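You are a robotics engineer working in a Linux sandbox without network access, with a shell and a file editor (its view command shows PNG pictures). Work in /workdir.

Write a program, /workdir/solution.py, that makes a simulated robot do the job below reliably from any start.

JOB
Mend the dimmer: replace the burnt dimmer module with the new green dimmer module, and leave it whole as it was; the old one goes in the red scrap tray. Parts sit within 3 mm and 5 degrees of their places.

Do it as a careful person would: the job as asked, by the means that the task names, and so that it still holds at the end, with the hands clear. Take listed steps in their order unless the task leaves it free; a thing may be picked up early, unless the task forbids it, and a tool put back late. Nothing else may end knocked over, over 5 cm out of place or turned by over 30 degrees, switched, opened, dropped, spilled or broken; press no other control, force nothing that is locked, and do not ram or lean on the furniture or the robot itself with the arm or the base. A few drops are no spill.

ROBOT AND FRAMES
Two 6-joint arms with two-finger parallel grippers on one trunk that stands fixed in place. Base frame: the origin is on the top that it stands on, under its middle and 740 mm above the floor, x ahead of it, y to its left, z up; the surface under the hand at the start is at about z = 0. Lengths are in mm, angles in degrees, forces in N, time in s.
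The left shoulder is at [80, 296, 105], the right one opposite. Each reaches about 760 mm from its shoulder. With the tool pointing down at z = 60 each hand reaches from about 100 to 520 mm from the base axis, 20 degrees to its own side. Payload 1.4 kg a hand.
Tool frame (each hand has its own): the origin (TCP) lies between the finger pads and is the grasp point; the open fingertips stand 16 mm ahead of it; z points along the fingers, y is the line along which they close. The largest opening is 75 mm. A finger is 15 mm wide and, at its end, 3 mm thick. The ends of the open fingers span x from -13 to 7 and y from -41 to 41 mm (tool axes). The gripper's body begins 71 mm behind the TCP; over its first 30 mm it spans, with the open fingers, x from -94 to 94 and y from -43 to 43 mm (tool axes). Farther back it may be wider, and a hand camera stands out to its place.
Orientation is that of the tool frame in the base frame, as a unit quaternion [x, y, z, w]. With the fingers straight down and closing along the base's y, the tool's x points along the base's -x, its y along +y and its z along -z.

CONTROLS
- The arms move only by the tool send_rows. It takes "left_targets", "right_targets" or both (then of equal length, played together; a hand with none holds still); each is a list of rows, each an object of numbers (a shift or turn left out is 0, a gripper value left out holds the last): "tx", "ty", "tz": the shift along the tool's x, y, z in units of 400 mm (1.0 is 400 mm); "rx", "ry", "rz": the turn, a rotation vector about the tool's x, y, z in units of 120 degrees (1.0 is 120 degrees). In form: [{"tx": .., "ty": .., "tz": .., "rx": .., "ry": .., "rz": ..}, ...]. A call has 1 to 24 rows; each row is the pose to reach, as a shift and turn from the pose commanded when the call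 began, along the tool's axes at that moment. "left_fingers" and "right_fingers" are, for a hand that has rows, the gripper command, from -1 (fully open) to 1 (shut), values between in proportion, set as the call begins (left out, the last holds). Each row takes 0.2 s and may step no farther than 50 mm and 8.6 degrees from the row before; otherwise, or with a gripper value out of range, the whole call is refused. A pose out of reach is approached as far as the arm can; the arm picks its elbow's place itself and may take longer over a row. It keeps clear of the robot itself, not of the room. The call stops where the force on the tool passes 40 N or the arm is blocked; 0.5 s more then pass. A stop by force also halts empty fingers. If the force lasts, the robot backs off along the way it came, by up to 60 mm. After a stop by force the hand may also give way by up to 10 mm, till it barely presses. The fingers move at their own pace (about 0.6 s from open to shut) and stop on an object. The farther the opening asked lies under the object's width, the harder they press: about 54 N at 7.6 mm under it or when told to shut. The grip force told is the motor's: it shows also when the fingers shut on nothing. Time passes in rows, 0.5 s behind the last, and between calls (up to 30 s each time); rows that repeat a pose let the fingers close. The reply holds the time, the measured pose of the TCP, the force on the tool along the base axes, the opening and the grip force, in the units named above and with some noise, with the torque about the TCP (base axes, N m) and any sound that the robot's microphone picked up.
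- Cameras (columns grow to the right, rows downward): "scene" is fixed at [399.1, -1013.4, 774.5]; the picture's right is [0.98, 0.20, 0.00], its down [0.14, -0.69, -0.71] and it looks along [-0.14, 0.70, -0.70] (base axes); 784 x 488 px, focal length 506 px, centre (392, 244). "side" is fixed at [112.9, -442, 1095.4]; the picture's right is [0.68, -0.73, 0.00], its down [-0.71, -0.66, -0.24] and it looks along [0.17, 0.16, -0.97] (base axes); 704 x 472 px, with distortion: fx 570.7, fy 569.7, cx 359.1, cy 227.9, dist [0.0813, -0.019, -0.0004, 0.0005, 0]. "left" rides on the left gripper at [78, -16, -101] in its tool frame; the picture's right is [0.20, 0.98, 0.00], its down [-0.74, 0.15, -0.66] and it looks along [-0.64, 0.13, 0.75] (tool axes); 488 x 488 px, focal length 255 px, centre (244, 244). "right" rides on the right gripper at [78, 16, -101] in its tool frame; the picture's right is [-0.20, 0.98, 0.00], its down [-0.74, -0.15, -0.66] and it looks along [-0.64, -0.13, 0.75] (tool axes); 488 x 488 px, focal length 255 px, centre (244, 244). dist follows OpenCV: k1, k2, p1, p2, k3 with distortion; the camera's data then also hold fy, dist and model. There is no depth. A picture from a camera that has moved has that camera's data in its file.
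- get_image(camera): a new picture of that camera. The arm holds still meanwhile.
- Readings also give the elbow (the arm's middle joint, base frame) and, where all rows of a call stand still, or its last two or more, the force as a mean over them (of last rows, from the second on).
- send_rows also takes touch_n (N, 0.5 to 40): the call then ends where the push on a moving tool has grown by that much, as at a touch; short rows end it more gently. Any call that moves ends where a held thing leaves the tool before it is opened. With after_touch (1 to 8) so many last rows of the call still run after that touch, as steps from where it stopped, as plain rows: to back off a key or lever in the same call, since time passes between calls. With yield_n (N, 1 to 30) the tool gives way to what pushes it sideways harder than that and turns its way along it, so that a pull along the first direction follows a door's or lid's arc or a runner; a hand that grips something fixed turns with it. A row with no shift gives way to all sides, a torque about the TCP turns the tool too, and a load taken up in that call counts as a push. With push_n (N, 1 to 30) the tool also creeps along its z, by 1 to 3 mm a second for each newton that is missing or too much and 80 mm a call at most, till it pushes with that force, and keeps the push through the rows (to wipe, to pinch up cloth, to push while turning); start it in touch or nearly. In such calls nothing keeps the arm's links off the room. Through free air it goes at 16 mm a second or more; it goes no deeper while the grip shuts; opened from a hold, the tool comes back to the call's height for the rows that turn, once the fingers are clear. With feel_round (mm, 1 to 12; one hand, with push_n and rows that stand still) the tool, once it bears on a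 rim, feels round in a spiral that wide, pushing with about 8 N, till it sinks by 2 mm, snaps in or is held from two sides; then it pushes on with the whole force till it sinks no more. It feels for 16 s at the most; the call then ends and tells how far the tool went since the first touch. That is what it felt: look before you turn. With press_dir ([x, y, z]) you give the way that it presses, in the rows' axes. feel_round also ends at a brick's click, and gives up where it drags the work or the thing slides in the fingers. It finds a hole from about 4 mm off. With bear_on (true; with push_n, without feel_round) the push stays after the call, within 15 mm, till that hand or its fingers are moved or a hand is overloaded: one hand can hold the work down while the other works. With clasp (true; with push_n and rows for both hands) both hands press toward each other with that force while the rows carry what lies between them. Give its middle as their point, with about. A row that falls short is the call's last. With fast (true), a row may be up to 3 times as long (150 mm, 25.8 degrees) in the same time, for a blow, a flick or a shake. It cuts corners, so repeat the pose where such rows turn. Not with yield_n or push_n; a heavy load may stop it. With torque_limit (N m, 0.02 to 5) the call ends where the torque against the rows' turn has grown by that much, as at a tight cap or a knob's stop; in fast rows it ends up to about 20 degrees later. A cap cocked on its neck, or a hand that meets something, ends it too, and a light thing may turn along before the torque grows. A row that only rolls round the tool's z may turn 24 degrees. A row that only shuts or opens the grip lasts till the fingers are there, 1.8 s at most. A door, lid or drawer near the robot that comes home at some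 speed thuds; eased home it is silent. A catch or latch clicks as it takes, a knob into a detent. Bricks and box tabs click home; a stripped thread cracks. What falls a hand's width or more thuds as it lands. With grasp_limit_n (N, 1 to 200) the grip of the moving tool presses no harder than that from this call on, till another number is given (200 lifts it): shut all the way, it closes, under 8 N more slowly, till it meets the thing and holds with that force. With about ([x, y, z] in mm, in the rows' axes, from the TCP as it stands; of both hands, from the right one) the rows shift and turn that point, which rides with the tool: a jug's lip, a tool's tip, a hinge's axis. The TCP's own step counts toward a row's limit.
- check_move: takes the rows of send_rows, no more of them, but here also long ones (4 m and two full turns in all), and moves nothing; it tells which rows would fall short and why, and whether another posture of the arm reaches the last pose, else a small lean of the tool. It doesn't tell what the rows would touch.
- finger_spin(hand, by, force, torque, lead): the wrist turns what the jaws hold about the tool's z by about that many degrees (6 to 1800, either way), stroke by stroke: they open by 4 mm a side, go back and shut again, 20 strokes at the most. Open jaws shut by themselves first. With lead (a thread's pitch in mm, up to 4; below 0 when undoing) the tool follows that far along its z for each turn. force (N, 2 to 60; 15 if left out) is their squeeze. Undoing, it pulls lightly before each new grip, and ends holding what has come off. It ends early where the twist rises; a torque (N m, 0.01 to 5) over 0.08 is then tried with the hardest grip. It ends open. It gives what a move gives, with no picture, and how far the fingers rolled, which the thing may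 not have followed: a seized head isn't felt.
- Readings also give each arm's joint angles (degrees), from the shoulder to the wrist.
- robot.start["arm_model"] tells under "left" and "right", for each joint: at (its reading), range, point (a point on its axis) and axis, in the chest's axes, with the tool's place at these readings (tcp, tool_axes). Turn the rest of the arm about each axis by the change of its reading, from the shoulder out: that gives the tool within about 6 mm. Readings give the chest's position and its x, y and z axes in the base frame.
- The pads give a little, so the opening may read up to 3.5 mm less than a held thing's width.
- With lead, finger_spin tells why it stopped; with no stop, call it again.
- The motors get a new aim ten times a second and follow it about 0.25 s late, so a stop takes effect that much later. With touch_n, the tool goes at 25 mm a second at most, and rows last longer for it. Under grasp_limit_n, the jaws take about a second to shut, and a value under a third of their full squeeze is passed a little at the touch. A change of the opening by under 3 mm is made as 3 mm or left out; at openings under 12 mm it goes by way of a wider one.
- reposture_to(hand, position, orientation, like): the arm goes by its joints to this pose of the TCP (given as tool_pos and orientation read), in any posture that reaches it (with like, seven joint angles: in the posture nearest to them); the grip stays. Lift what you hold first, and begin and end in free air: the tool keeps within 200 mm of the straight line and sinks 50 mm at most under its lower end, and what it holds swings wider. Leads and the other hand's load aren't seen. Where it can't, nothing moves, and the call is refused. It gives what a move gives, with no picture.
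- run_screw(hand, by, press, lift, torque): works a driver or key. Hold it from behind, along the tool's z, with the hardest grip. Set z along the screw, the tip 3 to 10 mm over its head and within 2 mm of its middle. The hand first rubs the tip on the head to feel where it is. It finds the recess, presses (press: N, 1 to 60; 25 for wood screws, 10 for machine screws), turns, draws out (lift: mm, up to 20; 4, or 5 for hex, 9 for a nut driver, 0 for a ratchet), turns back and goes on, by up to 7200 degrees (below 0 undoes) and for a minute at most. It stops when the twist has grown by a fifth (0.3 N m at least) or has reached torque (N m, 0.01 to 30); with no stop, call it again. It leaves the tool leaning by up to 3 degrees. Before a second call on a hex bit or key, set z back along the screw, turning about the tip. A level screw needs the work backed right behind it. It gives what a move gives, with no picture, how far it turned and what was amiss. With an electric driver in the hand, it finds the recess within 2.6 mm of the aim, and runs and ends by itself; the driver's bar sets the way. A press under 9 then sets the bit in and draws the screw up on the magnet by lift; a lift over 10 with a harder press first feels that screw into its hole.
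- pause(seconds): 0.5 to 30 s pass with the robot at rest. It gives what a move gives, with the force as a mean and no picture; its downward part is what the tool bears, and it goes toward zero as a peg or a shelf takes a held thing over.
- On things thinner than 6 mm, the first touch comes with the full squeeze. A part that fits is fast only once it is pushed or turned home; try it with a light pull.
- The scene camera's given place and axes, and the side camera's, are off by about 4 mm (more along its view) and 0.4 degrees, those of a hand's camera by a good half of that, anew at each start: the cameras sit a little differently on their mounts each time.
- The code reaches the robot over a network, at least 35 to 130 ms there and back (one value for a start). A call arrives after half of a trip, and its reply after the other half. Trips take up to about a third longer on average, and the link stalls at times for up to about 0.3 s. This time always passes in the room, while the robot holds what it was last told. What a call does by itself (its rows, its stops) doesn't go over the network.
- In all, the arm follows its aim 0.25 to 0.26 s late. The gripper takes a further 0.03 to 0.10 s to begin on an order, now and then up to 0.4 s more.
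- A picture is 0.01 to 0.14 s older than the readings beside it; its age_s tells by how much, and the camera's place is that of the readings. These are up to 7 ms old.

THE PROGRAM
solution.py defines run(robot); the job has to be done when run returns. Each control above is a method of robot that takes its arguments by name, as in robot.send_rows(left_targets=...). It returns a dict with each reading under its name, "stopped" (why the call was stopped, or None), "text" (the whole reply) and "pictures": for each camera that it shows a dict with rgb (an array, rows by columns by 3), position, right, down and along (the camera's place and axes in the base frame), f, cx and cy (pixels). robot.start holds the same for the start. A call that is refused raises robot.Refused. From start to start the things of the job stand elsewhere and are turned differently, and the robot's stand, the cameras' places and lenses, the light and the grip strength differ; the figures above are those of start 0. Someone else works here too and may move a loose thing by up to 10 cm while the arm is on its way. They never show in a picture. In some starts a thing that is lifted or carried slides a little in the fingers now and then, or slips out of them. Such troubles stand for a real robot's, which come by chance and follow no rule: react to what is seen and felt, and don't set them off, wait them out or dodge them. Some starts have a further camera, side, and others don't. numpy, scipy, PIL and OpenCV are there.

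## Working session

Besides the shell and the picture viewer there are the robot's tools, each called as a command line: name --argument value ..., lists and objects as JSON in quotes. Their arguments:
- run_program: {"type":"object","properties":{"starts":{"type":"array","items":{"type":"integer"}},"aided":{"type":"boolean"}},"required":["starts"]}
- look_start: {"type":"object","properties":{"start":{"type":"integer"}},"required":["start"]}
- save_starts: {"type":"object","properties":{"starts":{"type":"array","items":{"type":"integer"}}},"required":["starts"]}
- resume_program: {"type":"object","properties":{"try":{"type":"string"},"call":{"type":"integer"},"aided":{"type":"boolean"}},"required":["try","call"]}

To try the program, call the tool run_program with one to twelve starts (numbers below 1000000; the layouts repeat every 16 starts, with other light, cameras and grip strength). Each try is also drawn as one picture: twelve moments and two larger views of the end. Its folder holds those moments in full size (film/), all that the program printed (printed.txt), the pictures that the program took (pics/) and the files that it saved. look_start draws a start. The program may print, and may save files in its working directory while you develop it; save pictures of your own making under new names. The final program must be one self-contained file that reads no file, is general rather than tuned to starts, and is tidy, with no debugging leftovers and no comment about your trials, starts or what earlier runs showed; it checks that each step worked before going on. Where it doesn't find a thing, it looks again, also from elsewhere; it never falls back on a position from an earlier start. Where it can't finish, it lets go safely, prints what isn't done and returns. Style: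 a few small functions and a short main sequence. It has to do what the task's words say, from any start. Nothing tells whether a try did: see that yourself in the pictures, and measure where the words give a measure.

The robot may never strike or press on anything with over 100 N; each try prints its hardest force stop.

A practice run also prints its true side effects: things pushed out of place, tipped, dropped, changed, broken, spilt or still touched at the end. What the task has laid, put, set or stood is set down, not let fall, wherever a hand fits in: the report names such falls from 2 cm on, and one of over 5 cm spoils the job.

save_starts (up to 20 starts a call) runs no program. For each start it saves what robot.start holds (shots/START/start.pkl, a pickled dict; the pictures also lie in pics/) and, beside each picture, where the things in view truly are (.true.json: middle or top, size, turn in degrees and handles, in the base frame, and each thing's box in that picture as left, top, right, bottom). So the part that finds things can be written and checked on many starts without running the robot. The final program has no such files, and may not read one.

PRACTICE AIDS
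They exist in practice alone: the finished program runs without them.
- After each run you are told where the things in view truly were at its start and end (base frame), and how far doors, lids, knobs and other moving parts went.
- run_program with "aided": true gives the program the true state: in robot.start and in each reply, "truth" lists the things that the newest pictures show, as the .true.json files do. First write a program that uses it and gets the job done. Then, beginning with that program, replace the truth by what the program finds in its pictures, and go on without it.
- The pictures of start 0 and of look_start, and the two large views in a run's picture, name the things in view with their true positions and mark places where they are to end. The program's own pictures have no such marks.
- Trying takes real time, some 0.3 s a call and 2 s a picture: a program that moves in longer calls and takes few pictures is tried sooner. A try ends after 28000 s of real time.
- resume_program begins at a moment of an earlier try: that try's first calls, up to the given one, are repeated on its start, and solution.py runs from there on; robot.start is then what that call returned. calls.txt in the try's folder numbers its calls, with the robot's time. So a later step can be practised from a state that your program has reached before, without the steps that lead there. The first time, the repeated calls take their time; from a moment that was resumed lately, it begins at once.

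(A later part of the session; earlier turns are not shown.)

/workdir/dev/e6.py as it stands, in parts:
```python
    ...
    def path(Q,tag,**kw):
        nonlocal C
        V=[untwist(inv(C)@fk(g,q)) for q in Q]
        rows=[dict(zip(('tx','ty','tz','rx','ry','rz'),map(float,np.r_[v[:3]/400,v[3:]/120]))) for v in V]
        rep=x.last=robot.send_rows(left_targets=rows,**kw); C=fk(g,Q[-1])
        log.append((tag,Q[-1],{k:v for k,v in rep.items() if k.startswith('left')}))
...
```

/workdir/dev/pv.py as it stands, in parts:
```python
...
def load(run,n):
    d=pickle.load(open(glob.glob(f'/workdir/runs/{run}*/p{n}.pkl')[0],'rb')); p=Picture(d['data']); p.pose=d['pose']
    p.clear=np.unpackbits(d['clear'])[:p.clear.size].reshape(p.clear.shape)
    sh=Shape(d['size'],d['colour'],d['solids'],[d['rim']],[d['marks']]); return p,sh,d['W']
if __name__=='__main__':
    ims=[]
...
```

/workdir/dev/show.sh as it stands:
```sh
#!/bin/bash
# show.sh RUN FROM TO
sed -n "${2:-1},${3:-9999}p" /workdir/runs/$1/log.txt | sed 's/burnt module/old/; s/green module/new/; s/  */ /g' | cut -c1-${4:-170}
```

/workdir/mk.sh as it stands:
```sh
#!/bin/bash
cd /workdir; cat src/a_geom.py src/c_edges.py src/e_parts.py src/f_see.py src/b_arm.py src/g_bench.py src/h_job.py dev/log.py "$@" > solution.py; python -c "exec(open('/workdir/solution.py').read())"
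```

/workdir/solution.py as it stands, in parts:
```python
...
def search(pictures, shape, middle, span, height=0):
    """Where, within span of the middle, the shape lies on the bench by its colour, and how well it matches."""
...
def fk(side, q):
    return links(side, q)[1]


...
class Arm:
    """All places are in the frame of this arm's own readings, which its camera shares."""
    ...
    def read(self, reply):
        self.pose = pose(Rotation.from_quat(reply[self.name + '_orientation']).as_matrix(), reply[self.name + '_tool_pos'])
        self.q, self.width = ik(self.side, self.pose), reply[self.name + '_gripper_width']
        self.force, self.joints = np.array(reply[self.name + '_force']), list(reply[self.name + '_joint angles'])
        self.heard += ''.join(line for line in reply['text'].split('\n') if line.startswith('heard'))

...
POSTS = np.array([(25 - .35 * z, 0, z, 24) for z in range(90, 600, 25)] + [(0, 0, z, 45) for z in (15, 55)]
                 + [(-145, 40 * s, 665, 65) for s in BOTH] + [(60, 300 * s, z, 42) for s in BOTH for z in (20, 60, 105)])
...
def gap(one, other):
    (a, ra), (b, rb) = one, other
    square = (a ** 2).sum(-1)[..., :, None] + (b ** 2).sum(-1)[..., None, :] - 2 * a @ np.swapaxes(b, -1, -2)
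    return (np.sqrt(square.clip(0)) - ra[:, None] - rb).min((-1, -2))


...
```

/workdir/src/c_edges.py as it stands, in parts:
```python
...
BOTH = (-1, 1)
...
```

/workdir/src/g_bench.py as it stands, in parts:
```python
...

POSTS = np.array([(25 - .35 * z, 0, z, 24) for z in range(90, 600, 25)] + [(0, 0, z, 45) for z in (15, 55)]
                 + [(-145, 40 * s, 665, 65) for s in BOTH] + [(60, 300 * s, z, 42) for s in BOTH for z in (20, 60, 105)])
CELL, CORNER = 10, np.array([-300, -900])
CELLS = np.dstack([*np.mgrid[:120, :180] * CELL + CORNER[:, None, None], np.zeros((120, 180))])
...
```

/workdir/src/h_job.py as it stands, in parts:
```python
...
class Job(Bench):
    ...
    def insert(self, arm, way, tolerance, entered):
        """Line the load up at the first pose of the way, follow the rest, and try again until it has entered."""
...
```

run_program --starts '[6]' --aided true

```text
start 6: the program ran to its end; ended at 66 s after 407 calls; force stops 0; side effects: none; picture: runs/040_start6/film.png
truly, at the start (base frame, mm): dimmer base middle [229.0, -214.0, 6.0], turned -121.0 degrees; green dimmer module middle [314.0, -373.0, 20.0], turned -150.0 degrees; dimmer cover middle [229.0, -214.0, 21.0], turned -121.0 degrees; dimmer knob middle [229.0, -214.0, 43.0], turned -121.0 degrees; red scrap tray top [344.0, 290.0, 4.0], turned -102.0 degrees; scrap tray middle [344.0, 290.0, 15.0], turned -102.0 degrees; masking tape middle [698.0, 290.0, 13.0], turned -6.0 degrees; leaflet middle [600.0, -13.0, 133.0], turned -102.0 degrees; bench bin middle [718.0, 470.0, 30.0], turned -92.0 degrees; bench bin middle [718.0, -530.0, 30.0], turned -88.0 degrees
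truly, at the end (base frame, mm): dimmer base middle [229.0, -214.0, 6.0], turned -121.0 degrees; green dimmer module middle [314.0, -373.0, 20.0], turned -150.0 degrees; dimmer cover middle [229.0, -214.0, 21.0], turned -121.0 degrees; dimmer knob middle [229.0, -214.0, 43.0], turned -121.0 degrees; red scrap tray top [344.0, 290.0, 4.0], turned -102.0 degrees; scrap tray middle [344.0, 290.0, 15.0], turned -102.0 degrees; leaflet middle [600.0, -13.0, 133.0], turned -102.0 degrees
calls 407 clock 26.4
```

```bash
cd /workdir; dev/show.sh 040_start6 8 40 600; python - <<'E'
import pickle,re,collections
d=pickle.load(open('runs/040_start6/body.pkl','rb'))
c=collections.Counter()
for qs,t in d['out']:
    c[re.sub(r'[-\d.]+','N',re.sub(r'(row \d+, )+','',t))[:200]]+=1
for k,v in c.most_common(12): print(v,k)
E
```

```text
every row is in reach ['stopped', 'text', 'every row is in reach', 'truth', 'pictures']
every row is in reach ['stopped', 'text', 'every row is in reach', 'truth', 'pictures']
every row is in reach ['stopped', 'text', 'every row is in reach', 'truth', 'pictures']
right hand would fall short: row 19, 20, 21, 22, 23, 24 (row 19: the arm would meet the robot's body; short by 8.0 mm and 0.0 degrees; no clear posture reaches the last pose from here; it does with the tool turned by [-26.0, 13.0, -7.0] degrees about the base axes) ['stopped', 'text', 'right hand would fall short', 'truth', 'pictures']
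every row is in reach ['stopped', 'text', 'every row is in reach', 'truth', 'pictures']
every row is in reach ['stopped', 'text', 'every row is in reach', 'truth', 'pictures']
every row is in reach ['stopped', 'text', 'every row is in reach', 'truth', 'pictures']
167 every row is in reach
16 right hand would fall short: N, N, N, N, N (row N: the arm would meet the robot's body; short by N mm and N degrees; no clear posture reaches the last pose from here; it does with the tool turned by [
15 right hand would fall short: N, N, N, N, N, N, N, N, N, N, N, N, N, N, N, N (row N: the arm would meet the robot's body; short by N mm and N degrees; no clear posture reaches the last pose from here)
13 right hand would fall short: N, N (row N: the arm would meet the robot's body; short by N mm and N degrees; no clear posture reaches the last pose from here; it does with the tool turned by [N, N, N] 
10 right hand would fall short: N, N, N, N, N, N, N, N, N, N, N, N (row N: the arm would meet the robot's body; short by N mm and N degrees; no clear posture reaches the last pose from here)
8 right hand would fall short: N, N, N, N, N, N (row N: the arm would meet the robot's body; short by N mm and N degrees; no clear posture reaches the last pose from here)
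8 right hand would fall short: row N (row N: the arm would meet the robot's body; short by N mm and N degrees; no clear posture reaches the last pose from here; it does with the tool turned by [N, N, N]
8 right hand would fall short: N, N, N, N, N, N, N, N, N, N, N, N, N, N, N, N (row N: the arm would meet the robot's body; short by N mm and N degrees; no clear posture reaches the last pose from here; 
7 right hand would fall short: N, N, N, N, N, N, N, N, N, N, N, N, N (row N: the arm would meet the robot's body; short by N mm and N degrees; no clear posture reaches the last pose from here)
7 right hand would fall short: N (row N: the arm would meet the robot's body; short by N mm and N degrees; no clear posture reaches the last pose from here; it does with the tool turned by [N, N, N] deg
7 right hand would fall short: N, N, N, N, N, N, N, N, N (row N: the arm would meet the robot's body; short by N mm and N degrees; no clear posture reaches the last pose from here)
7 right hand would fall short: N, N, N, N, N, N, N, N, N, N, N, N, N, N, N, N (row N: joint N at its end (N is at the shoulder); short by N mm and N degrees; no clear posture reaches the last pose from 
```

```bash
cd /workdir; ./mk.sh; cat > dev/body.py <<'E'
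import pickle,re,numpy as np,collections
exec(open('/workdir/solution.py').read())
d=pickle.load(open('runs/040_start6/body.pkl','rb'))
free=[];hit=[];why=collections.Counter()
for qs,t in d['out']:
    m=re.search(r'\(row (\d+): ([^;]*); short by ([\d.]+) mm',t)
    if not m: free+=list(qs[8:]); continue
    k=int(m[1])-1; why[re.sub(r'\d','N',m[2])]+=1
    free+=list(qs[8:k])
    if 'body' in m[2] and k>8: hit.append((qs[k],qs[k-1],float(m[3])))
free=np.array(free); H=np.array([h[0] for h in hit])
class A: side=-1; load=None; skew=np.eye(4)
def balls(q): return Arm.balls(A,q,75)
if __name__=='__main__':
    print(why,len(free),len(H))
    g=gap(balls(H),(POSTS[:,:3],POSTS[:,3])); gf=gap(balls(free),(POSTS[:,:3],POSTS[:,3]))
    print('hit gaps',np.percentile(g,[0,10,25,50,75,90,100])); print('free gaps',np.percentile(gf,[0,1,5,10,25,50]))
    for i in np.argsort(-g)[:45]:
        T=fk(-1,H[i]); c,r=balls(H[i]); D=norm(c[:,None]-POSTS[:,:3],axis=-1)-r[:,None]-POSTS[:,3]; a,b=np.unravel_index(D.argmin(),D.shape)
        print(round(g[i]),'tcp',T[:3,3].round(),'z',T[:3,2].round(2),'x',T[:3,0].round(2),'ball',a,c[a].round(),'post',POSTS[b].round(),hit[i][2])
E
python dev/body.py
```

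```text
Counter({"the arm would meet the robot's body": 208, 'the arm would meet the other arm': 15, 'joint N at its end (N is at the shoulder)': 10}) 4085 164
hit gaps [-39.21 -14.79  -7.72   0.82  17.36  31.59  62.28]
free gaps [-38.61 -16.09   4.65  15.1   38.66  59.84]
62 tcp [224. 157. -16.] z [ 0.6   0.23 -0.77] x [-0.77  0.43 -0.47] ball 23 [ 99. 183.  32.] post [ 60. 300.  20.  42.] 5.0
61 tcp [  55. -164. -103.] z [-0.66 -0.31 -0.69] x [-0.33 -0.7   0.63] ball 23 [  86. -180.   29.] post [  60. -300.   20.   42.] 3.0
59 tcp [  70. -159.   15.] z [-0.49 -0.18 -0.85] x [-0.79 -0.32  0.52] ball 0 [  81. -196.    4.] post [  60. -300.   20.   42.] 8.0
58 tcp [  79. -155.   49.] z [-0.13 -0.08 -0.99] x [-0.93 -0.33  0.15] ball 26 [  55. -310.  247.] post [  60. -300.  105.   42.] 6.0
52 tcp [ 168. -160.    1.] z [ 0.25  0.01 -0.97] x [ 0.87 -0.44  0.23] ball 15 [ 116. -201.   68.] post [  60. -300.   60.   42.] 8.0
46 tcp [171. -95. -28.] z [ 0.34  0.29 -0.89] x [-0.12 -0.93 -0.34] ball 19 [106. -35.  53.] post [ 0.  0. 55. 45.] 9.0
46 tcp [180. 124. -60.] z [ 0.42  0.1  -0.9 ] x [ 0.9  -0.13  0.41] ball 32 [ 69.  23. 206.] post [-33.   0. 165.  24.] 11.0
43 tcp [ 178. -189.   18.] z [ 0.34 -0.14 -0.93] x [ 0.72 -0.6   0.35] ball 15 [ 112. -211.   81.] post [  60. -300.   60.   42.] 10.0
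40 tcp [  19. -146.  -99.] z [-0.31  0.11 -0.94] x [-0.89  0.32  0.33] ball 16 [  64. -217.  -40.] post [  60. -300.   20.   42.] 4.0
39 tcp [114. 197. -40.] z [ 0.12  0.85 -0.52] x [-0.62 -0.34 -0.71] ball 34 [110.   9. 116.] post [ 0.  0. 55. 45.] 5.0
39 tcp [  61. -150.   37.] z [-0.01 -0.25 -0.97] x [-0.86 -0.49  0.13] ball 15 [ 46. -81. 100.] post [ 0.  0. 55. 45.] 7.0
38 tcp [ 120. -128.   30.] z [-0.18  0.58 -0.79] x [-0.7   0.49  0.52] ball 14 [ 107. -212.   69.] post [  60. -300.   60.   42.] 8.0
35 tcp [152. 108. -11.] z [ 0.22  0.   -0.98] x [ 0.24 -0.97  0.05] ball 35 [111. 212. 151.] post [ 60. 300. 105.  42.] 9.0
34 tcp [155. 194. -47.] z [-0.15  0.45 -0.88] x [ 0.9  -0.3  -0.31] ball 18 [119. 225.  64.] post [ 60. 300.  60.  42.] 10.0
33 tcp [168. 205.   4.] z [ 0.46  0.64 -0.62] x [-0.34 -0.51 -0.79] ball 19 [116. 224. 111.] post [ 60. 300. 105.  42.] 8.0
33 tcp [119. 173. -18.] z [-0.3   0.37 -0.88] x [ 0.81 -0.39 -0.44] ball 12 [103. 220.  70.] post [ 60. 300.  60.  42.] 3.0
32 tcp [156.  14. -54.] z [ 0.29 -0.33 -0.9 ] x [ 0.02 -0.93  0.36] ball 15 [84. 45. -2.] post [ 0.  0. 15. 45.] 6.0
31 tcp [ 97. 168.  24.] z [ 0.07  0.61 -0.79] x [ 0.95 -0.29 -0.13] ball 34 [ 45.  34. 220.] post [-42.   0. 190.  24.] 8.0
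29 tcp [ 242. -238.  -21.] z [ 0.45 -0.32 -0.83] x [-0.83 -0.48 -0.27] ball 23 [ 119. -232.   37.] post [  60. -300.   20.   42.] 5.0
28 tcp [ 101. -182.   92.] z [ 0.23  0.16 -0.96] x [ 0.42 -0.91 -0.05] ball 23 [  98. -282.  185.] post [  60. -300.  105.   42.] 4.0
28 tcp [  61. -141.   75.] z [-0.54  0.46 -0.71] x [-0.82 -0.1   0.56] ball 14 [ 103. -221.  102.] post [  60. -300.  105.   42.] 4.0
26 tcp [  11. -135.   20.] z [-0.47 -0.06 -0.88] x [-0.81 -0.37  0.46] ball 11 [ 48. -74.  52.] post [ 0.  0. 55. 45.] 11.0
26 tcp [152. 165.  27.] z [ 0.65  0.43 -0.62] x [-0.24 -0.66 -0.71] ball 23 [51. 74. 28.] post [ 0.  0. 15. 45.] 8.0
24 tcp [  23. -120.   15.] z [ 0.15  0.43 -0.89] x [-0.63 -0.65 -0.43] ball 13 [ 22. -69. 102.] post [ 0.  0. 55. 45.] 8.0
24 tcp [ 50. -99.  83.] z [-0.28  0.6  -0.75] x [-0.53  0.56  0.64] ball 18 [  71. -217.   85.] post [  60. -300.  105.   42.] 9.0
24 tcp [  87. -170.  106.] z [ 0.27  0.21 -0.94] x [ 0.19 -0.97 -0.16] ball 23 [  59. -276.  187.] post [  60. -300.  105.   42.] 5.0
23 tcp [ 102. -212.  -31.] z [ 0.11 -0.16 -0.98] x [-0.83 -0.56 -0.01] ball 23 [  12. -230.   69.] post [  60. -300.   60.   42.] 9.0
23 tcp [109. 131. -12.] z [ 0.14  0.06 -0.99] x [-0.74 -0.65 -0.14] ball 23 [22. 82. 80.] post [ 0.  0. 55. 45.] 7.0
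23 tcp [ 63. 220.  82.] z [-0.08  0.74 -0.67] x [ 0.4  -0.59 -0.7 ] ball 0 [ 96. 242.  86.] post [ 60. 300. 105.  42.] 5.0
23 tcp [ 168. -206.   40.] z [-0.15  0.07 -0.99] x [-0.83 -0.55  0.08] ball 23 [ 105. -247.  154.] post [  60. -300.  105.   42.] 5.0
22 tcp [ 154. -219.   86.] z [-0.    0.21 -0.98] x [-0.4  -0.89 -0.19] ball 23 [ 105. -310.  175.] post [  60. -300.  105.   42.] 6.0
22 tcp [  97. -236. -110.] z [-0.67  0.13 -0.73] x [-0.73  0.03  0.68] ball 23 [ 109. -232.   25.] post [  60. -300.   20.   42.] 10.0
21 tcp [ 165. -239.   -2.] z [-0.19 -0.35 -0.92] x [-0.73 -0.58  0.37] ball 23 [ 113. -239.  124.] post [  60. -300.  105.   42.] 10.0
20 tcp [ 100. -165.  -55.] z [-0.06 -0.2  -0.98] x [ 0.09 -0.98  0.19] ball 23 [  98. -227.   66.] post [  60. -300.   60.   42.] 9.0
20 tcp [126. 152.  21.] z [-0.09  0.1  -0.99] x [-0.07 -0.99 -0.09] ball 19 [ 87. 223. 111.] post [ 60. 300. 105.  42.] 6.0
20 tcp [ 149. -153.  118.] z [-0.24  0.52 -0.82] x [0.17 0.85 0.5 ] ball 18 [ 106. -258.  159.] post [  60. -300.  105.   42.] 5.0
20 tcp [ 250. -265.   16.] z [ 0.29  0.61 -0.74] x [-0.95  0.26 -0.15] ball 23 [ 141. -295.   92.] post [  60. -300.  105.   42.] 3.0
20 tcp [ 163. -233.  111.] z [ 0.29  0.13 -0.95] x [-0.57 -0.78 -0.28] ball 23 [  73. -302.  186.] post [  60. -300.  105.   42.] 15.0
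19 tcp [  75. -218.   77.] z [ 0.06  0.02 -1.  ] x [-0.7  -0.71 -0.06] ball 8 [ 111. -246.  128.] post [  60. -300.  105.   42.] 9.0
19 tcp [135. 227.  57.] z [-0.01  0.65 -0.76] x [-0.36 -0.71 -0.61] ball 1 [100. 247.  59.] post [ 60. 300.  60.  42.] 10.0
19 tcp [ 156. -203.   56.] z [ 0.27  0.09 -0.96] x [-0.9   0.37 -0.22] ball 14 [ 129. -262.  124.] post [  60. -300.  105.   42.] 9.0
17 tcp [  57. -113.   35.] z [ 0.03  0.25 -0.97] x [ 0.21 -0.95 -0.23] ball 23 [  56. -222.  117.] post [  60. -300.  105.   42.] 11.0
16 tcp [ 77. 123.  -5.] z [ 0.11  0.14 -0.98] x [-0.8  -0.57 -0.17] ball 23 [-11.  74.  86.] post [ 0.  0. 55. 45.] 8.0
15 tcp [ 162. -231.   67.] z [-0.29  0.7  -0.65] x [-0.06  0.66  0.74] ball 8 [ 132. -283.  101.] post [  60. -300.  105.   42.] 6.0
15 tcp [ 162. -237.   63.] z [-0.05 -0.21 -0.98] x [-0.18  0.96 -0.2 ] ball 10 [ 125. -271.  123.] post [  60. -300.  105.   42.] 7.0
```

```bash
cd /workdir; cat > dev/body2.py <<'E'
import sys; sys.path.insert(0,'dev')
from body import *
from scipy.optimize import minimize
Bh,Bf=balls(H),balls(free[::2])
def posts(p):
    return np.array([(25 - .35 * z, 0, z, p[0]) for z in range(90, 600, 25)] + [(p[1], 0, z, p[2]) for z in (15, 55)]
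      + [(-145, 40 * s, 665, 65) for s in BOTH] + [(60, 300 * s, z, p[3]) for s in BOTH for z in (20, 60, 105)]
      + [(p[4]+dx*p[8], 300*s+t*p[5], p[6], p[7]) for s in BOTH for t in (-1,-.5,.5,1) for dx in (-1,1)]+[(p[9],0,p[10],p[11])])
def gaps(p):
    P=posts(p); return gap(Bh,(P[:,:3],P[:,3])),gap(Bf,(P[:,:3],P[:,3]))
def loss(p):
    h,f=gaps(p); return 10*np.logaddexp(0,(h-5)/4).mean()+ 25*np.logaddexp(0,-(f+5)/4).mean()
p=np.array([24,0,45,42,60,85,5,20,18,0,10,50.])
r=minimize(loss,p,method='Powell',options=dict(xtol=.5,maxfev=1500)); p=r.x; print(p.round())
g,gf=gaps(p)
print('hit gaps',np.percentile(g,[0,10,25,50,75,90,95,100])); print('free gaps',np.percentile(gf,[0,1,5,10,25,50]))
P=posts(p)
for i in np.argsort(-g)[:16]:
    T=fk(-1,H[i]); c,r=balls(H[i]); D=norm(c[:,None]-P[:,:3],axis=-1)-r[:,None]-P[:,3]; a,b=np.unravel_index(D.argmin(),D.shape)
    print(round(g[i]),'tcp',T[:3,3].round(),'z',T[:3,2].round(2),'x',T[:3,0].round(2),'ball',a,c[a].round(),'post',P[b].round(),H[i].round())
E
python dev/body2.py
```

```text
[  29.   23.   32.   59.   63.   87.   47.   26.   13. -401.   10.   50.]
hit gaps [-35.32 -17.03 -12.93  -7.74  -1.98   2.53   5.21  12.58]
free gaps [-33.03 -15.79  -2.56   5.19  22.67  42.82]
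13 tcp [ 86.  25. -75.] z [-0.07 -0.04 -1.  ] x [-0.98  0.18  0.07] ball 23 [15. 60. 35.] post [23.  0. 55. 32.] [ 76.  30. 116.  37.   4.  86.]
10 tcp [113.  59.  -0.] z [ 0.41 -0.03 -0.91] x [ 0.21 -0.97  0.13] ball 15 [33. 61. 49.] post [23.  0. 55. 32.] [ 93.  37.  89.  57. -24.  -9.]
9 tcp [ 134. -140.   -7.] z [ 0.21 -0.54 -0.82] x [-0.93  0.15 -0.34] ball 23 [ 39. -57.  44.] post [23.  0. 55. 32.] [ 72.  15. 125.  68. -22.  92.]
7 tcp [78. -1. 48.] z [-0.46 -0.   -0.89] x [-0.7  -0.62  0.37] ball 1 [54. 31. 48.] post [23.  0. 55. 32.] [ 69.  24. 101.  65.  26.  28.]
7 tcp [  87. -170.  106.] z [ 0.27  0.21 -0.94] x [ 0.19 -0.97 -0.16] ball 23 [  59. -276.  187.] post [  60. -300.  105.   59.] [101. -33. 133.  70. -18.  -0.]
6 tcp [ 168. -206.   40.] z [-0.15  0.07 -0.99] x [-0.83 -0.55  0.08] ball 23 [ 105. -247.  154.] post [  60. -300.  105.   59.] [ 32. -11. 136.  60.   8.  -1.]
6 tcp [50. 17. 46.] z [-0.43  0.   -0.91] x [-0.81 -0.45  0.38] ball 23 [ 21.  -7. 176.] post [-33.   0. 165.  29.] [ 74.  23. 102.  61.  24.  46.]
5 tcp [88. 12. 25.] z [ 0.03 -0.08 -1.  ] x [-0.46 -0.89  0.06] ball 9 [48. 45. 71.] post [23.  0. 55. 32.] [83. 26. 97. 62. -2. 21.]
5 tcp [ 100. -159. -103.] z [ 0.01 -0.08 -1.  ] x [ 0.85 -0.52  0.05] ball 35 [ 62. -60.  56.] post [23.  0. 55. 32.] [ 90.  12. 156.  16.  -1. -59.]
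5 tcp [ 154. -219.   86.] z [-0.    0.21 -0.98] x [-0.4  -0.89 -0.19] ball 23 [ 105. -310.  175.] post [  60. -300.  105.   59.] [ 37. -32. 135.  69.  10. -28.]
4 tcp [ 165. -239.   -2.] z [-0.19 -0.35 -0.92] x [-0.73 -0.58  0.37] ball 23 [ 113. -239.  124.] post [  60. -300.  105.   59.] [ 41.   8. 136.  58.  -8.   2.]
4 tcp [42. 41. 41.] z [-0.53  0.19 -0.83] x [-0.01 -0.98 -0.22] ball 3 [12. 43. 67.] post [23.  0. 55. 32.] [ 79.  21. 103.  50.  34. -13.]
4 tcp [126. -34. -18.] z [-0.    0.08 -1.  ] x [ 0.94 -0.35 -0.03] ball 20 [ 85. -26.  73.] post [23.  0. 55. 32.] [ 85.   8. 131.  37.   0. -75.]
3 tcp [ 149. -153.  118.] z [-0.24  0.52 -0.82] x [0.17 0.85 0.5 ] ball 18 [ 106. -258.  159.] post [  60. -300.  105.   59.] [ 11. -31. 141.  80.  34. 103.]
3 tcp [ 250. -265.   16.] z [ 0.29  0.61 -0.74] x [-0.95  0.26 -0.15] ball 23 [ 141. -295.   92.] post [  60. -300.  105.   59.] [-23.  -6. 146.  38.  42. -10.]
3 tcp [  23. -120.   15.] z [ 0.15  0.43 -0.89] x [-0.63 -0.65 -0.43] ball 14 [  58. -178.   80.] post [  50. -213.   47.   26.] [104. -35. 155.  36. -15.  53.]
```

```bash
cd /workdir; cat > dev/body3.py <<'E'
import sys; sys.path.insert(0,'dev')
from body import *
Bh,Bf=balls(H),balls(free)
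for foot,ped,pl in [((10,45),50,(85,25,36)),((15,40),48,(80,30,36)),((15,40),46,(75,30,40)),((15,38),46,(70,25,44)),((15,38),48,(60,25,50))]:
    P=np.array([(25 - .35 * z, 0, z, 24) for z in range(90, 600, 25)] + [(foot[0], 0, z, foot[1]) for z in (15, 55)]
      + [(-145, 40 * s, 665, 65) for s in BOTH] + [(60, 300 * s, z, ped) for s in BOTH for z in (60, 105)]
      + [(60, 300*s+t*pl[0], pl[1], pl[2]) for s in BOTH for t in (-1,0,1)])
    g,gf=gap(Bh,(P[:,:3],P[:,3])),gap(Bf,(P[:,:3],P[:,3]))
    print(foot,ped,pl,'hit',np.percentile(g,[0,10,50,75,90,95,100]).round(),'free',np.percentile(gf,[0,1,5,10,25,50]).round())
E
python dev/body3.py; cat dev/dry.py | head -80
```

```text
(10, 45) 50 (85, 25, 36) hit [-43. -20.  -7.   0.   7.  11.  16.] free [-41. -20.  -3.   6.  25.  50.]
(15, 40) 48 (80, 30, 36) hit [-40. -18.  -6.   2.   8.  12.  18.] free [-39. -18.  -1.   7.  26.  52.]
(15, 40) 46 (75, 30, 40) hit [-40. -18.  -6.   1.   7.  13.  20.] free [-39. -18.  -1.   7.  26.  53.]
(15, 38) 46 (70, 25, 44) hit [-38. -17.  -5.   3.   9.  13.  20.] free [-37. -17.  -1.   8.  27.  53.]
(15, 38) 48 (60, 25, 50) hit [-38. -18.  -5.   3.   7.  12.  18.] free [-37. -19.  -2.   7.  26.  51.]
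"""Kinematic dry run of the planning, with true places."""
exec(open('/workdir/dev/lib.py').read())
import sys
V='-v' in sys.argv
def log(*a,picture=None):
    if a[0]=='  travel': J.high=max(getattr(J,'high',0),a[-1])
    if V or a[0] in ('station','park','choose'): print('   ',*[round(x,2) if isinstance(x,float) else x for x in a])
class Fake:
    class Refused(Exception): pass
    def __init__(s,n):
        s.start=pickle.load(open(f'/workdir/shots/{n}/start.pkl','rb')); s.rows=0
    def reposture_to(s,**k): return s.start
def send(self,rows,**o):
    self.robot.rows+=len(rows)+3
    T=fk(self.side,self.goal)
    if self.load and (T@self.held)[2,3]<0: T=shift(z=-(T@self.held)[2,3])@T
    self.pose=self.aim=T; self.q=ik(self.side,T)
    if not o:
        q=np.array(rows); g=gap(self.balls(q,self.width),self.other.balls(self.other.q,self.other.width)).min()
        h=gap(self.balls(q,self.width),(POSTS[:,:3],POSTS[:,3])).min()
        l=(outside(J.things[0],self.balls(q,self.width)[0])-self.balls(q,self.width)[1]).min()
        J.least=np.minimum(J.least,[g,h,l])
        if min(g,h,l)<0:
            import traceback; print('   HIT',self.name,np.round([g,h,l]),[f.name for f in traceback.extract_stack()][3:-1],T[:3,3])
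Arm.send=send
def grip(self,opening):
    self.width=opening
    if opening==0 and J.want is not None: self.width=2*J.want.shape.size[1]-1
Arm.grip=grip
Arm.press=lambda self,f:None
class Pic:
    def classes(s,T,p): return np.full(len(p),DARK)
class Dry(Job):
    want=None; least=np.full(3,999.)
    def survey(self,wanted):
        t=truth(self.n)
        for c in ('scene','side')[:1 if '-noside' in sys.argv else 2]: self.note(Picture(self.robot.start['pictures'][c]))
        for a in self.arms: self.note(a.picture,a)
        leaf=self.leaflet; leaf.pose=t['leaflet']; self.things=[leaf]; self.chart()
        for a in self.arms: g0=self.clearance(a,a.q); self.rest(a)
        self.tray.pose,self.dimmer.pose,self.new.pose=t['scrap tray'],t['dimmer base'],t['green dimmer module']
        self.things+=wanted
        for k in S:
            if k%16==self.n%16 and k!=self.n and '-noside' not in sys.argv:
                q=[a.q for a in self.arms]; d=pickle.load(open(f'/workdir/shots/{k}/start.pkl','rb'))
                for a in self.arms: a.read(d)
                self.note(Picture(d['pictures']['scene']))
                for a,qq in zip(self.arms,q): a.q=qq; a.pose=fk(a.side,qq)
                break
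        self.chart()
    def look(self,arm): return Pic()
    def spot(self,p,t,span=0): return True
    def take(self,thing,*a):
        self.want=thing; r=super().take(thing,*a); self.want=None; return r
    def pull(self,arm,thing): arm.glide(shift(z=10)@arm.pose)
    def offset(self,arm,t): return inv(t.pose)@arm.pose@arm.held
    def snap(self,arm): pass
    def check(self,part): pass
    def insert(self,arm,way,*a):
        arm.settle(self.dimmer.pose@way[0]@inv(arm.held)); arm.glide(*(self.dimmer.pose@T@inv(arm.held) for T in way[1:]),pace=3)
def mk(robot):
    global J
    J=Dry(robot); J.n=n; return J
Job0=Job
for n in [int(a) for a in sys.argv[1:] if a.isdigit()] or range(16):
    print('== layout',n); t0=time.time(); r=Fake(n); Job=mk; run(r); Job=Job0
    print('   rows',r.rows,'sim s',r.rows*.2,'cpu',round(time.time()-t0,1),'least arm/post/leaflet',J.least,'high',round(J.high))
```

```bash
cd /workdir; python - <<'E'
p='src/g_bench.py'; s=open(p).read()
a=s.index('POSTS = np.array'); b=s.index('CELL, CORNER')
s=s[:a]+"""POSTS = np.array([(25 - .35 * z, 0, z, 24) for z in range(90, 600, 25)] + [(15, 0, z, 40) for z in (15, 55)]
                 + [(-145, 40 * s, 665, 65) for s in BOTH] + [(60, 300 * s, z, 48) for s in BOTH for z in (60, 105)]
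                 + [(60, y * s, 30, 36) for s in BOTH for y in (220, 300, 380)])
"""+s[b:]
open(p,'w').write(s)
E
./mk.sh; (python dev/dry.py 0 1 2 3 4 5 6 7 > /tmp/d1.txt 2>&1 &  python dev/dry.py 8 9 10 11 12 13 14 15 > /tmp/d2.txt 2>&1; wait); cat /tmp/d1.txt /tmp/d2.txt | grep -v choose | cut -c1-150
```

```text
== layout 0
    station right 3000 11.08 5.06 [300.  30. -60.] False [-0.6   0.22 -0.77]
    station left 3000 22.0 17.71 [ 240. -180.   60.] False [-0.64 -0.   -0.77]
    park knob 144.71 [ 360. -300.    0.    0.    0.    0.]
    park cover 140.15 [ 450. -390.    0.    0.    0.   60.]
   rows 1393 sim s 278.6 cpu 4.5 least arm/post/leaflet [10.81 41.62 34.92] high 17
== layout 1
    station right 3000 17.44 17.07 [240. 150. -60.] False [-0.6   0.22 -0.77]
    station left 3000 22.0 20.69 [ 180.   60. -120.] False [ 0.64  0.   -0.77]
    park knob 125.85 [ 240. -150.    0.   -0.   -0. -120.]
    park cover 137.45 [ 330. -240.    0.   -0.   -0. -120.]
   rows 1480 sim s 296.0 cpu 6.4 least arm/post/leaflet [11.98 37.95 21.55] high 60
== layout 2
   HIT right [455.  65. -30.] ['survey', 'rest', 'back_off', 'run'] [ 402.4  -246.48  124.7 ]
   HIT right [464.  65.  -4.] ['survey', 'rest', 'back_off', 'run'] [ 398.13 -270.68  141.91]
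    station right 3000 22.0 21.27 [270. 180. -60.] False [-0.64  0.   -0.77]
    station left 3000 22.0 19.44 [ 240.    0. -120.] False [ 0.64  0.   -0.77]
    park knob 146.92 [330. 330.   0.   0.   0. -60.]
    park cover 146.02 [420. 240.   0.  -0.  -0. -90.]
    park new module 150.48 [180.  60.   0.   0.   0. 120.]
   rows 1494 sim s 298.8 cpu 6.7 least arm/post/leaflet [ 12.03   9.94 -29.88] high 17
== layout 3
    station right 2268 6.92 5.06 [ 150. -120.  -90.] False [-0.49 -0.41 -0.77]
    station left 3000 22.0 19.98 [ 120. -120.   30.] False [-0.64 -0.   -0.77]
    park dimmer 153.89 [ 240. -300.    0.   -0.   -0.  -90.]
    park dimmer 154.99 [ 240. -300.    0.   -0.   -0.  -90.]
    park dimmer 154.99 [ 240. -300.    0.   -0.   -0.  -90.]
trouble: no arm can bring the dimmer to its place
    station right 2268 6.92 4.9 [ 150. -120.  -90.] False [-0.49 -0.41 -0.77]
    station left 3000 21.64 20.14 [ 240. -150.   60.] False [-0.6  -0.22 -0.77]
    park knob 144.22 [ 300. -300.    0.    0.    0.  -30.]
    park cover 142.91 [ 450. -270.    0.    0.    0.   60.]
   rows 1717 sim s 343.40000000000003 cpu 9.1 least arm/post/leaflet [ 8.97 39.62  2.86] high 51
== layout 4
    station right 3000 21.64 21.19 [300. 150. -60.] False [-0.6   0.22 -0.77]
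    station left 3000 8.31 6.53 [150.  60. -90.] False [ 0.49 -0.41 -0.77]
    park knob 148.64 [390. 240.   0.   0.   0. -60.]
    park cover 137.89 [ 150.  120.    0.   -0.   -0. -120.]
   rows 1386 sim s 277.2 cpu 6.4 least arm/post/leaflet [11.41 43.02 11.82] high 32
== layout 5
    station right 3000 21.64 18.22 [270.   0. -60.] False [-0.6   0.22 -0.77]
    station left 3000 22.0 17.89 [180.  60.  60.] False [-0.64 -0.   -0.77]
    park knob 141.22 [360. 120.   0.   0.   0. -30.]
    park cover 143.6 [270. 210.   0.  -0.  -0. -90.]
   rows 1385 sim s 277.0 cpu 6.7 least arm/post/leaflet [10.67 49.37 41.8 ] high 32
== layout 6
    station right 3000 22.0 19.55 [210.  30. -90.] False [-0.64  0.   -0.77]
    station left 3000 21.64 20.61 [ 270. -120. -120.] False [ 0.6   0.22 -0.77]
    park knob 146.84 [ 360. -210.    0.    0.    0.  180.]
    park cover 138.78 [ 450. -390.    0.   -0.   -0. -120.]
   rows 1396 sim s 279.2 cpu 6.3 least arm/post/leaflet [ 9.91 46.84 13.39] high 21
== layout 7
    station right 3000 21.64 20.2 [270.  30. -60.] False [-0.6   0.22 -0.77]
    station left 3000 22.0 28.0 [ 248. -112. -104.] True [ 0.64  0.   -0.77]
    park knob 139.63 [ 270. -300.    0.   -0.   -0.  -90.]
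    park cover 136.1 [ 450. -420.    0.   -0.   -0. -120.]
   rows 1236 sim s 247.20000000000002 cpu 6.1 least arm/post/leaflet [ 9.6  44.7   1.91] high 146
== layout 8
    station right 3000 10.46 6.0 [210. 210. -90.] False [-0.6  -0.22 -0.77]
    station left 3000 16.85 16.33 [ 300. -180. -120.] False [ 0.6   0.22 -0.77]
    park knob 148.64 [ 390. -270.    0.   -0.   -0. -120.]
    park cover 144.08 [ 240. -390.    0.   -0.   -0. -120.]
   rows 1332 sim s 266.40000000000003 cpu 5.8 least arm/post/leaflet [ 8.28 37.94  1.74] high 17
== layout 9
    station right 3000 21.64 27.64 [207. -42. -50.] True [-0.6   0.22 -0.77]
    station left 3000 21.64 21.32 [ 180.  -60. -120.] False [ 0.6   0.22 -0.77]
    park knob 139.26 [270.  60.   0.   0.   0. -30.]
    park cover 135.97 [360. 300.   0.   0.   0. -60.]
   rows 1262 sim s 252.4 cpu 5.0 least arm/post/leaflet [ 9.78 49.37  1.7 ] high 150
== layout 10
    station right 3000 22.0 20.31 [300.  60. -90.] False [-0.64  0.   -0.77]
    station left 3000 22.0 19.49 [ 150.  -60. -120.] False [ 0.64  0.   -0.77]
    park knob 145.23 [150. 120.   0.  -0.  -0. -90.]
    park cover 142.1 [450. 270.   0.  -0.  -0. -90.]
   rows 1426 sim s 285.2 cpu 5.6 least arm/post/leaflet [14.6  44.31 40.41] high 46
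== layout 11
   HIT left [456.  56. -14.] ['survey', 'rest', 'back_off', 'run'] [282.72 320.68 128.2 ]
    station right 3000 15.73 11.84 [180.  90. 150.] False [ 0.6  -0.22 -0.77]
    station left 3000 14.5 11.39 [ 150.  -30. -120.] False [ 0.64  0.   -0.77]
    park knob 129.35 [ 240.  300.    0.   -0.   -0. -150.]
    park cover 129.13 [120. -90.   0.   0.   0. 180.]
   rows 1652 sim s 330.40000000000003 cpu 8.7 least arm/post/leaflet [ 10.94  30.91 -14.49] high 118
== layout 12
    station right 3000 21.64 20.04 [240.  60. -30.] False [-0.6   0.22 -0.77]
    station left 3000 18.29 24.29 [313. -82. -32.] True [ 0.5   0.18 -0.85]
    park knob 146.75 [ 270. -240.    0.    0.    0.  -30.]
    park cover 142.32 [ 360. -330.    0.    0.    0.  -30.]
   rows 1110 sim s 222.0 cpu 6.9 least arm/post/leaflet [ 8.84 48.72 35.55] high 47
== layout 13
    station right 3000 22.0 20.62 [330. 150. 120.] False [ 0.64 -0.   -0.77]
    station left 3000 22.0 18.9 [240.   0.  60.] False [-0.64 -0.   -0.77]
    park dimmer 153.18 [360. 270.   0.   0.   0.  60.]
    park knob 148.64 [420. 240.   0.   0.   0. 120.]
    park cover 145.51 [270. 330.   0.   0.   0. 120.]
    park dimmer 153.2 [330. 150.   0.   0.   0.  60.]
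   rows 1565 sim s 313.0 cpu 6.5 least arm/post/leaflet [17.73 49.37 90.15] high 38
== layout 14
    station right 3000 22.0 19.96 [270.  30. -90.] False [-0.64  0.   -0.77]
    station left 3000 22.0 20.27 [ 180.   60. -120.] False [ 0.64  0.   -0.77]
    park knob 148.64 [ 270.  -30.    0.   -0.   -0. -120.]
    park cover 144.32 [ 180. -120.    0.   -0.   -0.  -90.]
   rows 1450 sim s 290.0 cpu 6.5 least arm/post/leaflet [11.98 37.95 69.96] high 17
== layout 15
    station right 3000 21.64 19.22 [330.  60. -60.] False [-0.6   0.22 -0.77]
    station left 3000 21.64 20.54 [ 300. -120.   60.] False [-0.6  -0.22 -0.77]
    park knob 144.88 [ 390. -210.    0.    0.    0.  -30.]
    park cover 140.88 [ 390. -330.    0.    0.    0.   30.]
   rows 1307 sim s 261.40000000000003 cpu 6.8 least arm/post/leaflet [ 9.09 49.37 39.24] high 72
```

```bash
cd /workdir; sed -n '/layout 3/,/layout 4/p' /tmp/d1.txt | cut -c1-200; sed -n '/layout 11/,/layout 12/p' /tmp/d2.txt | cut -c1-200
```

```text
== layout 3
    choose dimmer [(35, 'left'), (60, 'right'), (60, 'right'), (53, 'right'), (53, 'right'), (48, 'right'), (-16, 'right')]
    station right 2268 6.92 5.06 [ 150. -120.  -90.] False [-0.49 -0.41 -0.77]
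    station left 3000 22.0 19.98 [ 120. -120.   30.] False [-0.64 -0.   -0.77]
    choose dimmer [(-5, 'left'), (60, 'right'), (20, 'right'), (53, 'right'), (13, 'right'), (8, 'right'), (-44, 'right')]
    park dimmer 153.89 [ 240. -300.    0.   -0.   -0.  -90.]
    choose dimmer [(-5, 'left'), (63, 'right'), (23, 'right'), (56, 'right'), (16, 'right'), (38, 'right'), (3, 'right')]
    park dimmer 154.99 [ 240. -300.    0.   -0.   -0.  -90.]
    choose dimmer [(-5, 'left'), (63, 'right'), (23, 'right'), (56, 'right'), (16, 'right'), (38, 'right'), (3, 'right')]
    park dimmer 154.99 [ 240. -300.    0.   -0.   -0.  -90.]
trouble: no arm can bring the dimmer to its place
    station right 2268 6.92 4.9 [ 150. -120.  -90.] False [-0.49 -0.41 -0.77]
    station left 3000 21.64 20.14 [ 240. -150.   60.] False [-0.6  -0.22 -0.77]
    choose dimmer [(-5, 'left'), (63, 'right'), (23, 'right'), (56, 'right'), (16, 'right'), (43, 'right'), (3, 'right')]
    choose knob [(63, 'right'), (63, 'right'), (-5, 'right'), (43, 'right'), (28, 'right'), (-12, 'right')]
    park knob 144.22 [ 300. -300.    0.    0.    0.  -30.]
    choose cover [(-38, 'right'), (43, 'right'), (28, 'right'), (-12, 'right')]
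    park cover 142.91 [ 450. -270.    0.    0.    0.   60.]
    choose burnt module [(53, 'left'), (48, 'left'), (35, 'left'), (63, 'right'), (56, 'right'), (51, 'right'), (38, 'right')]
    choose new module [(-49, 'left'), (63, 'right'), (43, 'right'), (28, 'right'), (-79, 'right')]
    choose cover [(63, 'right'), (43, 'right'), (28, 'right'), (-13, 'right')]
    choose knob [(-129, 'left'), (63, 'right'), (43, 'right'), (-3, 'right'), (-84, 'right')]
    choose dimmer [(13, 'left'), (8, 'left'), (-5, 'left'), (63, 'right'), (56, 'right'), (11, 'right'), (-2, 'right')]
   rows 1717 sim s 343.40000000000003 cpu 9.1 least arm/post/leaflet [ 8.97 39.62  2.86] high 51
== layout 4
== layout 11
   HIT left [456.  56. -14.] ['survey', 'rest', 'back_off', 'run'] [282.72 320.68 128.2 ]
    choose dimmer [(60, 'right'), (60, 'right'), (53, 'right'), (48, 'right'), (35, 'right')]
    station right 3000 15.73 11.84 [180.  90. 150.] False [ 0.6  -0.22 -0.77]
    station left 3000 14.5 11.39 [ 150.  -30. -120.] False [ 0.64  0.   -0.77]
    choose dimmer [(60, 'right'), (60, 'right'), (45, 'right'), (8, 'right'), (-5, 'right')]
    choose knob [(47, 'left'), (54, 'left'), (35, 'left'), (16, 'left'), (-38, 'left')]
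    park knob 129.35 [ 240.  300.    0.   -0.   -0. -150.]
    choose cover [(21, 'left'), (28, 'left'), (-55, 'left')]
    park cover 129.13 [120. -90.   0.   0.   0. 180.]
    choose burnt module [(63, 'left'), (56, 'left'), (45, 'left'), (-5, 'left'), (60, 'right'), (60, 'right'), (53, 'right'), (22, 'right'), (48, 'right'), (-2, 'right')]
    choose new module [(-5, 'right'), (40, 'right'), (25, 'right'), (-28, 'right')]
    choose cover [(60, 'left'), (-27, 'left'), (40, 'left'), (-62, 'left'), (1, 'left'), (-104, 'left'), (63, 'right'), (16, 'right'), (0, 'right'), (-63, 'right')]
    choose knob [(60, 'left'), (40, 'left'), (-6, 'left'), (-84, 'left'), (-126, 'right')]
    choose dimmer [(23, 'left'), (16, 'left'), (1, 'left'), (-45, 'left'), (60, 'right'), (60, 'right'), (13, 'right'), (28, 'right'), (8, 'right'), (-42, 'right')]
   rows 1652 sim s 330.40000000000003 cpu 8.7 least arm/post/leaflet [ 10.94  30.91 -14.49] high 118
== layout 12
```

```bash
cd /workdir; grep -H "^take" runs/03[89]*/log.txt | sed 's/runs.//; s/.log.txt//; s/  */ /g' | cut -c1-110; dev/show.sh 039_start2 100 114
```

```text
038_start1:take dimmer left 58.4 [ 0.38 -0.24 0.25 -0.13 0.56 -0.76] 
038_start1:take knob left 31.1 [ 0.36 -0.31 1.46 -0.24 0.02 -0.59] 
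038_start1:take cover left 58.1 [ 2.42 -1.84 1.03 0.24 0.73 -0.28] 
038_start1:take burnt module left 37.1 [ 0.92 -0.65 1.13 0.13 0.2 -0.53] 
038_start1:take new module left 37.1 [ 1.92 -1.64 0.65 -0.38 0.32 0.01] 
038_start1:take cover left 58.1 [-0.95 -1.26 1.18 0.4 -0.07 0.09] 
038_start1:take cover left 58.1 [-0.44 -0.02 0.35 -0.16 0.26 -0.62] 
038_start1:take knob left 31.1 [ 0.23 -0.27 1.06 -0.33 0.04 -0.34] 
038_start1:take dimmer left 58.1 [-0.37 -1.34 0.4 -0.39 -0.11 0.03] 
038_start5:take dimmer right 58.2 [-0.68 -0.76 -0.35 0.35 -0.01 0.29] 
038_start5:take dimmer right 58.2 [ 2.8 -0.33 -1.11 0.08 0.85 -0.02] 
038_start5:take knob left 31.0 [-0.01 -0.01 1.74 -0.19 -0.13 -0.15] 
038_start5:take cover left 58.2 [ 0.96 -1.04 -0.63 0.5 0.13 0.26] 
038_start5:take burnt module right 37.2 [ 2.69 0.43 1.25 0.28 0.64 -0.01] 
038_start5:take new module right 37.2 [ 0.49 2.74 1. -0.24 0.42 -0.1 ] 
038_start5:take new module right 37.2 [ 3.07 -0.82 0.93 0.13 0.63 0.1 ] 
038_start5:take cover left 58.1 [ 2.58 -0.52 1.68 -0.09 0.35 -0.44] 
038_start5:take knob left 31.0 [ 1.52 -1.25 0.97 0.08 0.53 0.01] 
038_start5:take dimmer left 58.1 [ 0.23 -1.43 0.5 0.03 0.26 -0.43] 
038_start5:take dimmer right 58.1 [-1.58 0.43 1.22 -0.3 -0.41 0.14] 
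038_start9:take knob left 30.9 [-2.62 -2.81 2.5 0.34 -0.44 -0.27] 
038_start9:take cover left 58.2 [ 0.73 -1.19 0.21 0.57 0.33 -0.27] 
038_start9:take burnt module left 37.0 [ 1. -1.5 -0.54 0.57 0.33 -0.08] 
038_start9:take new module right 37.2 [-1.15 0.69 2.09 0.05 -0.12 0.01] 
038_start9:take cover left 58.2 [ 0.9 -1.63 0.78 0.23 0.38 -0.19] 
038_start9:take knob right 30.9 [-0.21 -0.01 -0.54 -0.13 -0.32 -0.3 ] 
039_start0:take dimmer right 58.1 [-0.32 -0.83 1.42 0.45 -0.42 -0.38] 
039_start0:take dimmer right 58.1 [ 0.22 -0.4 0.44 0.06 0.2 -0.08] 
039_start0:take knob right 30.8 [ 1.7 -0.04 -0.35 -0.26 0.31 0.06] 
039_start0:take cover right 58.1 [-0.89 -0.54 -0.37 0.08 -0.19 0.04] 
039_start0:take burnt module right 37.2 [ 0.02 0.9 -0.99 -0.01 0.05 -0.16] 
039_start0:take new module right 37.2 [ 0.25 0.77 0.28 0.59 -0.34 -0. ] 
039_start0:take cover right 58.1 [ 0.04 -2.13 -0.33 0.41 0.28 -0.53] 
039_start0:take knob right 30.8 [ 1.28 -0.7 1.98 0.34 0.47 0.01] 
039_start0:take dimmer right 58.1 [-0.32 -0.12 1.04 -0.03 0.16 0.03] 
039_start0:take dimmer right 58.1 [-1.23 1.47 1.17 0.13 -0.74 -0.56] 
039_start2:take dimmer left 58.0 [-0.53 -0.67 1.1 -0.12 0.22 -0.27] 
039_start2:take knob left 30.9 [-1.38 -1.05 0.98 0.27 0.25 0.32] 
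039_start2:take cover left 58.2 [ 0.46 -0.19 -1.35 -0.07 0.09 -0.11] 
039_start2:take burnt module left 37.2 [ 1.06 -0.01 0.16 -0.07 0.08 -0.39] 
039_start2:take new module left 37.2 [ 0.15 -1.38 2.8 -0.19 0.19 -0.29] 
039_start2:take cover left 58.0 [ 0.37 0.54 1.44 -0.15 0.05 -0.21] 
039_start2:take knob left 30.9 [ 0.34 0.8 0.94 -0.18 0.06 0.2 ] 
039_start2:take dimmer left 58.5 [ 1.19 0.97 0.2 0.22 -0.15 0.51] 
039_start3:take dimmer right 58.1 [ 0.44 -0.88 -0.25 0.32 0.54 -0.62] 
039_start3:take knob right 31.2 [ 0.93 0.06 0.5 -0.25 0.27 0.22] 
039_start3:take cover right 58.1 [ 0.39 -0.96 0.43 0.23 0.39 0.14] 
039_start3:take burnt module right 37.1 [ 0.33 -1.36 1.93 0.42 0.45 -0.52] 
039_start3:take new module right 37.1 [-1.87 0.84 0.92 0.03 -0.22 -0.36] 
039_start3:take cover right 58.1 [-1.09 2.65 1.66 -0.68 -0.28 0.44] 
039_start3:take knob right 31.2 [-1.78 -1.04 1.61 0.38 -0.23 0.17] 
039_start3:take dimmer right 58.1 [-0.11 -1.04 0.96 0.41 0.23 0.43] 
039_start4:take dimmer left 58.3 [ 0.63 -0.16 -0.49 0.4 0.36 0.09] 
039_start4:take knob left 31.0 [ 1.02 -1.12 1.16 -0.22 -0.09 0.24] 
039_start4:take cover left 58.1 [ 1.15 -0.33 0.63 -0.19 -0.01 0.18] 
039_start4:take burnt module left 37.1 [-1.56 -1.84 0.63 0.62 -0.5 -0.31] 
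039_start4:take new module left 37.1 [-0.12 -1.65 0.21 0.47 -0.58 -0.11] 
039_start4:take cover left 58.1 [ 1.09 -1.16 0.28 0.44 0.69 0.04] 
039_start4:take knob left 31.0 [ 0.41 -1.11 3.01 0.84 -0.01 0.16] 
039_start4:take dimmer left 58.1 [ 0.48 -1.23 1.06 0.03 -0.01 -0.23] 
039_start6:take knob right 30.8 [-1.34 -1.43 0.94 0.08 0.25 0.16] 
039_start6:take cover right 58.0 [ 1.54 0.97 -0.16 -0.01 0.39 0.06] 
039_start6:take burnt module left 52.9 [ 5.1 0.88 4.36 -0.07 0.45 -0.59] 
039_start6:take burnt module left 37.0 [-0.25 1.75 0.45 -0.3 0.06 -0.33] 
039_start6:take new module right 37.0 [ 0.76 -0.55 -0.87 0.35 0.17 -0.2 ] 
039_start7:take knob right 30.8 [-1.42 -0.54 1.94 -0.61 0.31 0.03] 
039_start7:take cover right 58.2 [ 1.83 0.67 -0.47 0.11 0.62 0.19] 
039_start7:take burnt module left 37.0 [-0.01 0.41 1.11 0.16 0.24 -0.01] 
039_start7:take new module right 37.2 [-0.17 -2.59 1.22 0.05 0.15 0.08] 
039_start7:take cover right 58.2 [ 1.29 -0.33 0.43 -0.11 0.2 0.15] 
039_start7:take knob right 30.8 [ 1.49 1.03 -0.9 0.23 0.23 0.04] 
 travel left spread 20 least 18.98 ends 18.98 high 17.18 
 lower [-0.45 1.69 6.02] [-0.1 0.3 0.1] 
 lower [-0.25 1.99 1.12] [-0.1 -0.3 -0.4] 
 lower [ 0.45 1.79 -1.58] [ 2.3 -0.9 5.7] 
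 spot scrap tray 0.91 [ 504.99 395.58 -0.35 -1.4 -3.16 -133.26] [p17]
 true: base [330 153 6] y28 t0 | new [100 54 20] y103 t0 | cover [298 417 13] y27 t0 | knob [269 301 9] y29 t0 | old [493 385 24] y-104 t0
STEP fit the new module call 117 t 244.7
choose new module [(-24, 'left'), (-36, 'left'), (-42, 'left'), (-74, 'left'), (-52, 'right'), (-88, 'right')] 
 travel left spread 20 least 10.81 ends 10.81 high 0.0 
 spot new module 0.82 [156.75 82.33 0.61 -4.12 1.22 -76.69] [p18]
 true: base [330 153 6] y28 t0 | new [171 85 20] y102 t0 | cover [298 417 13] y27 t0 | knob [269 301 9] y29 t0
trouble: the new module has moved
 at call 120
 true: base [330 153 6] y28 t0 | new [171 85 20] y102 t0 | cover [298 417 13] y27 t0 | knob [269 301 9] y29 t0
choose new module [(63, 'left'), (43, 'left'), (28, 'left'), (-12, 'left'), (20, 'right'), (0, 'right'), (25, 'right'), (-15, 'right')] 
```

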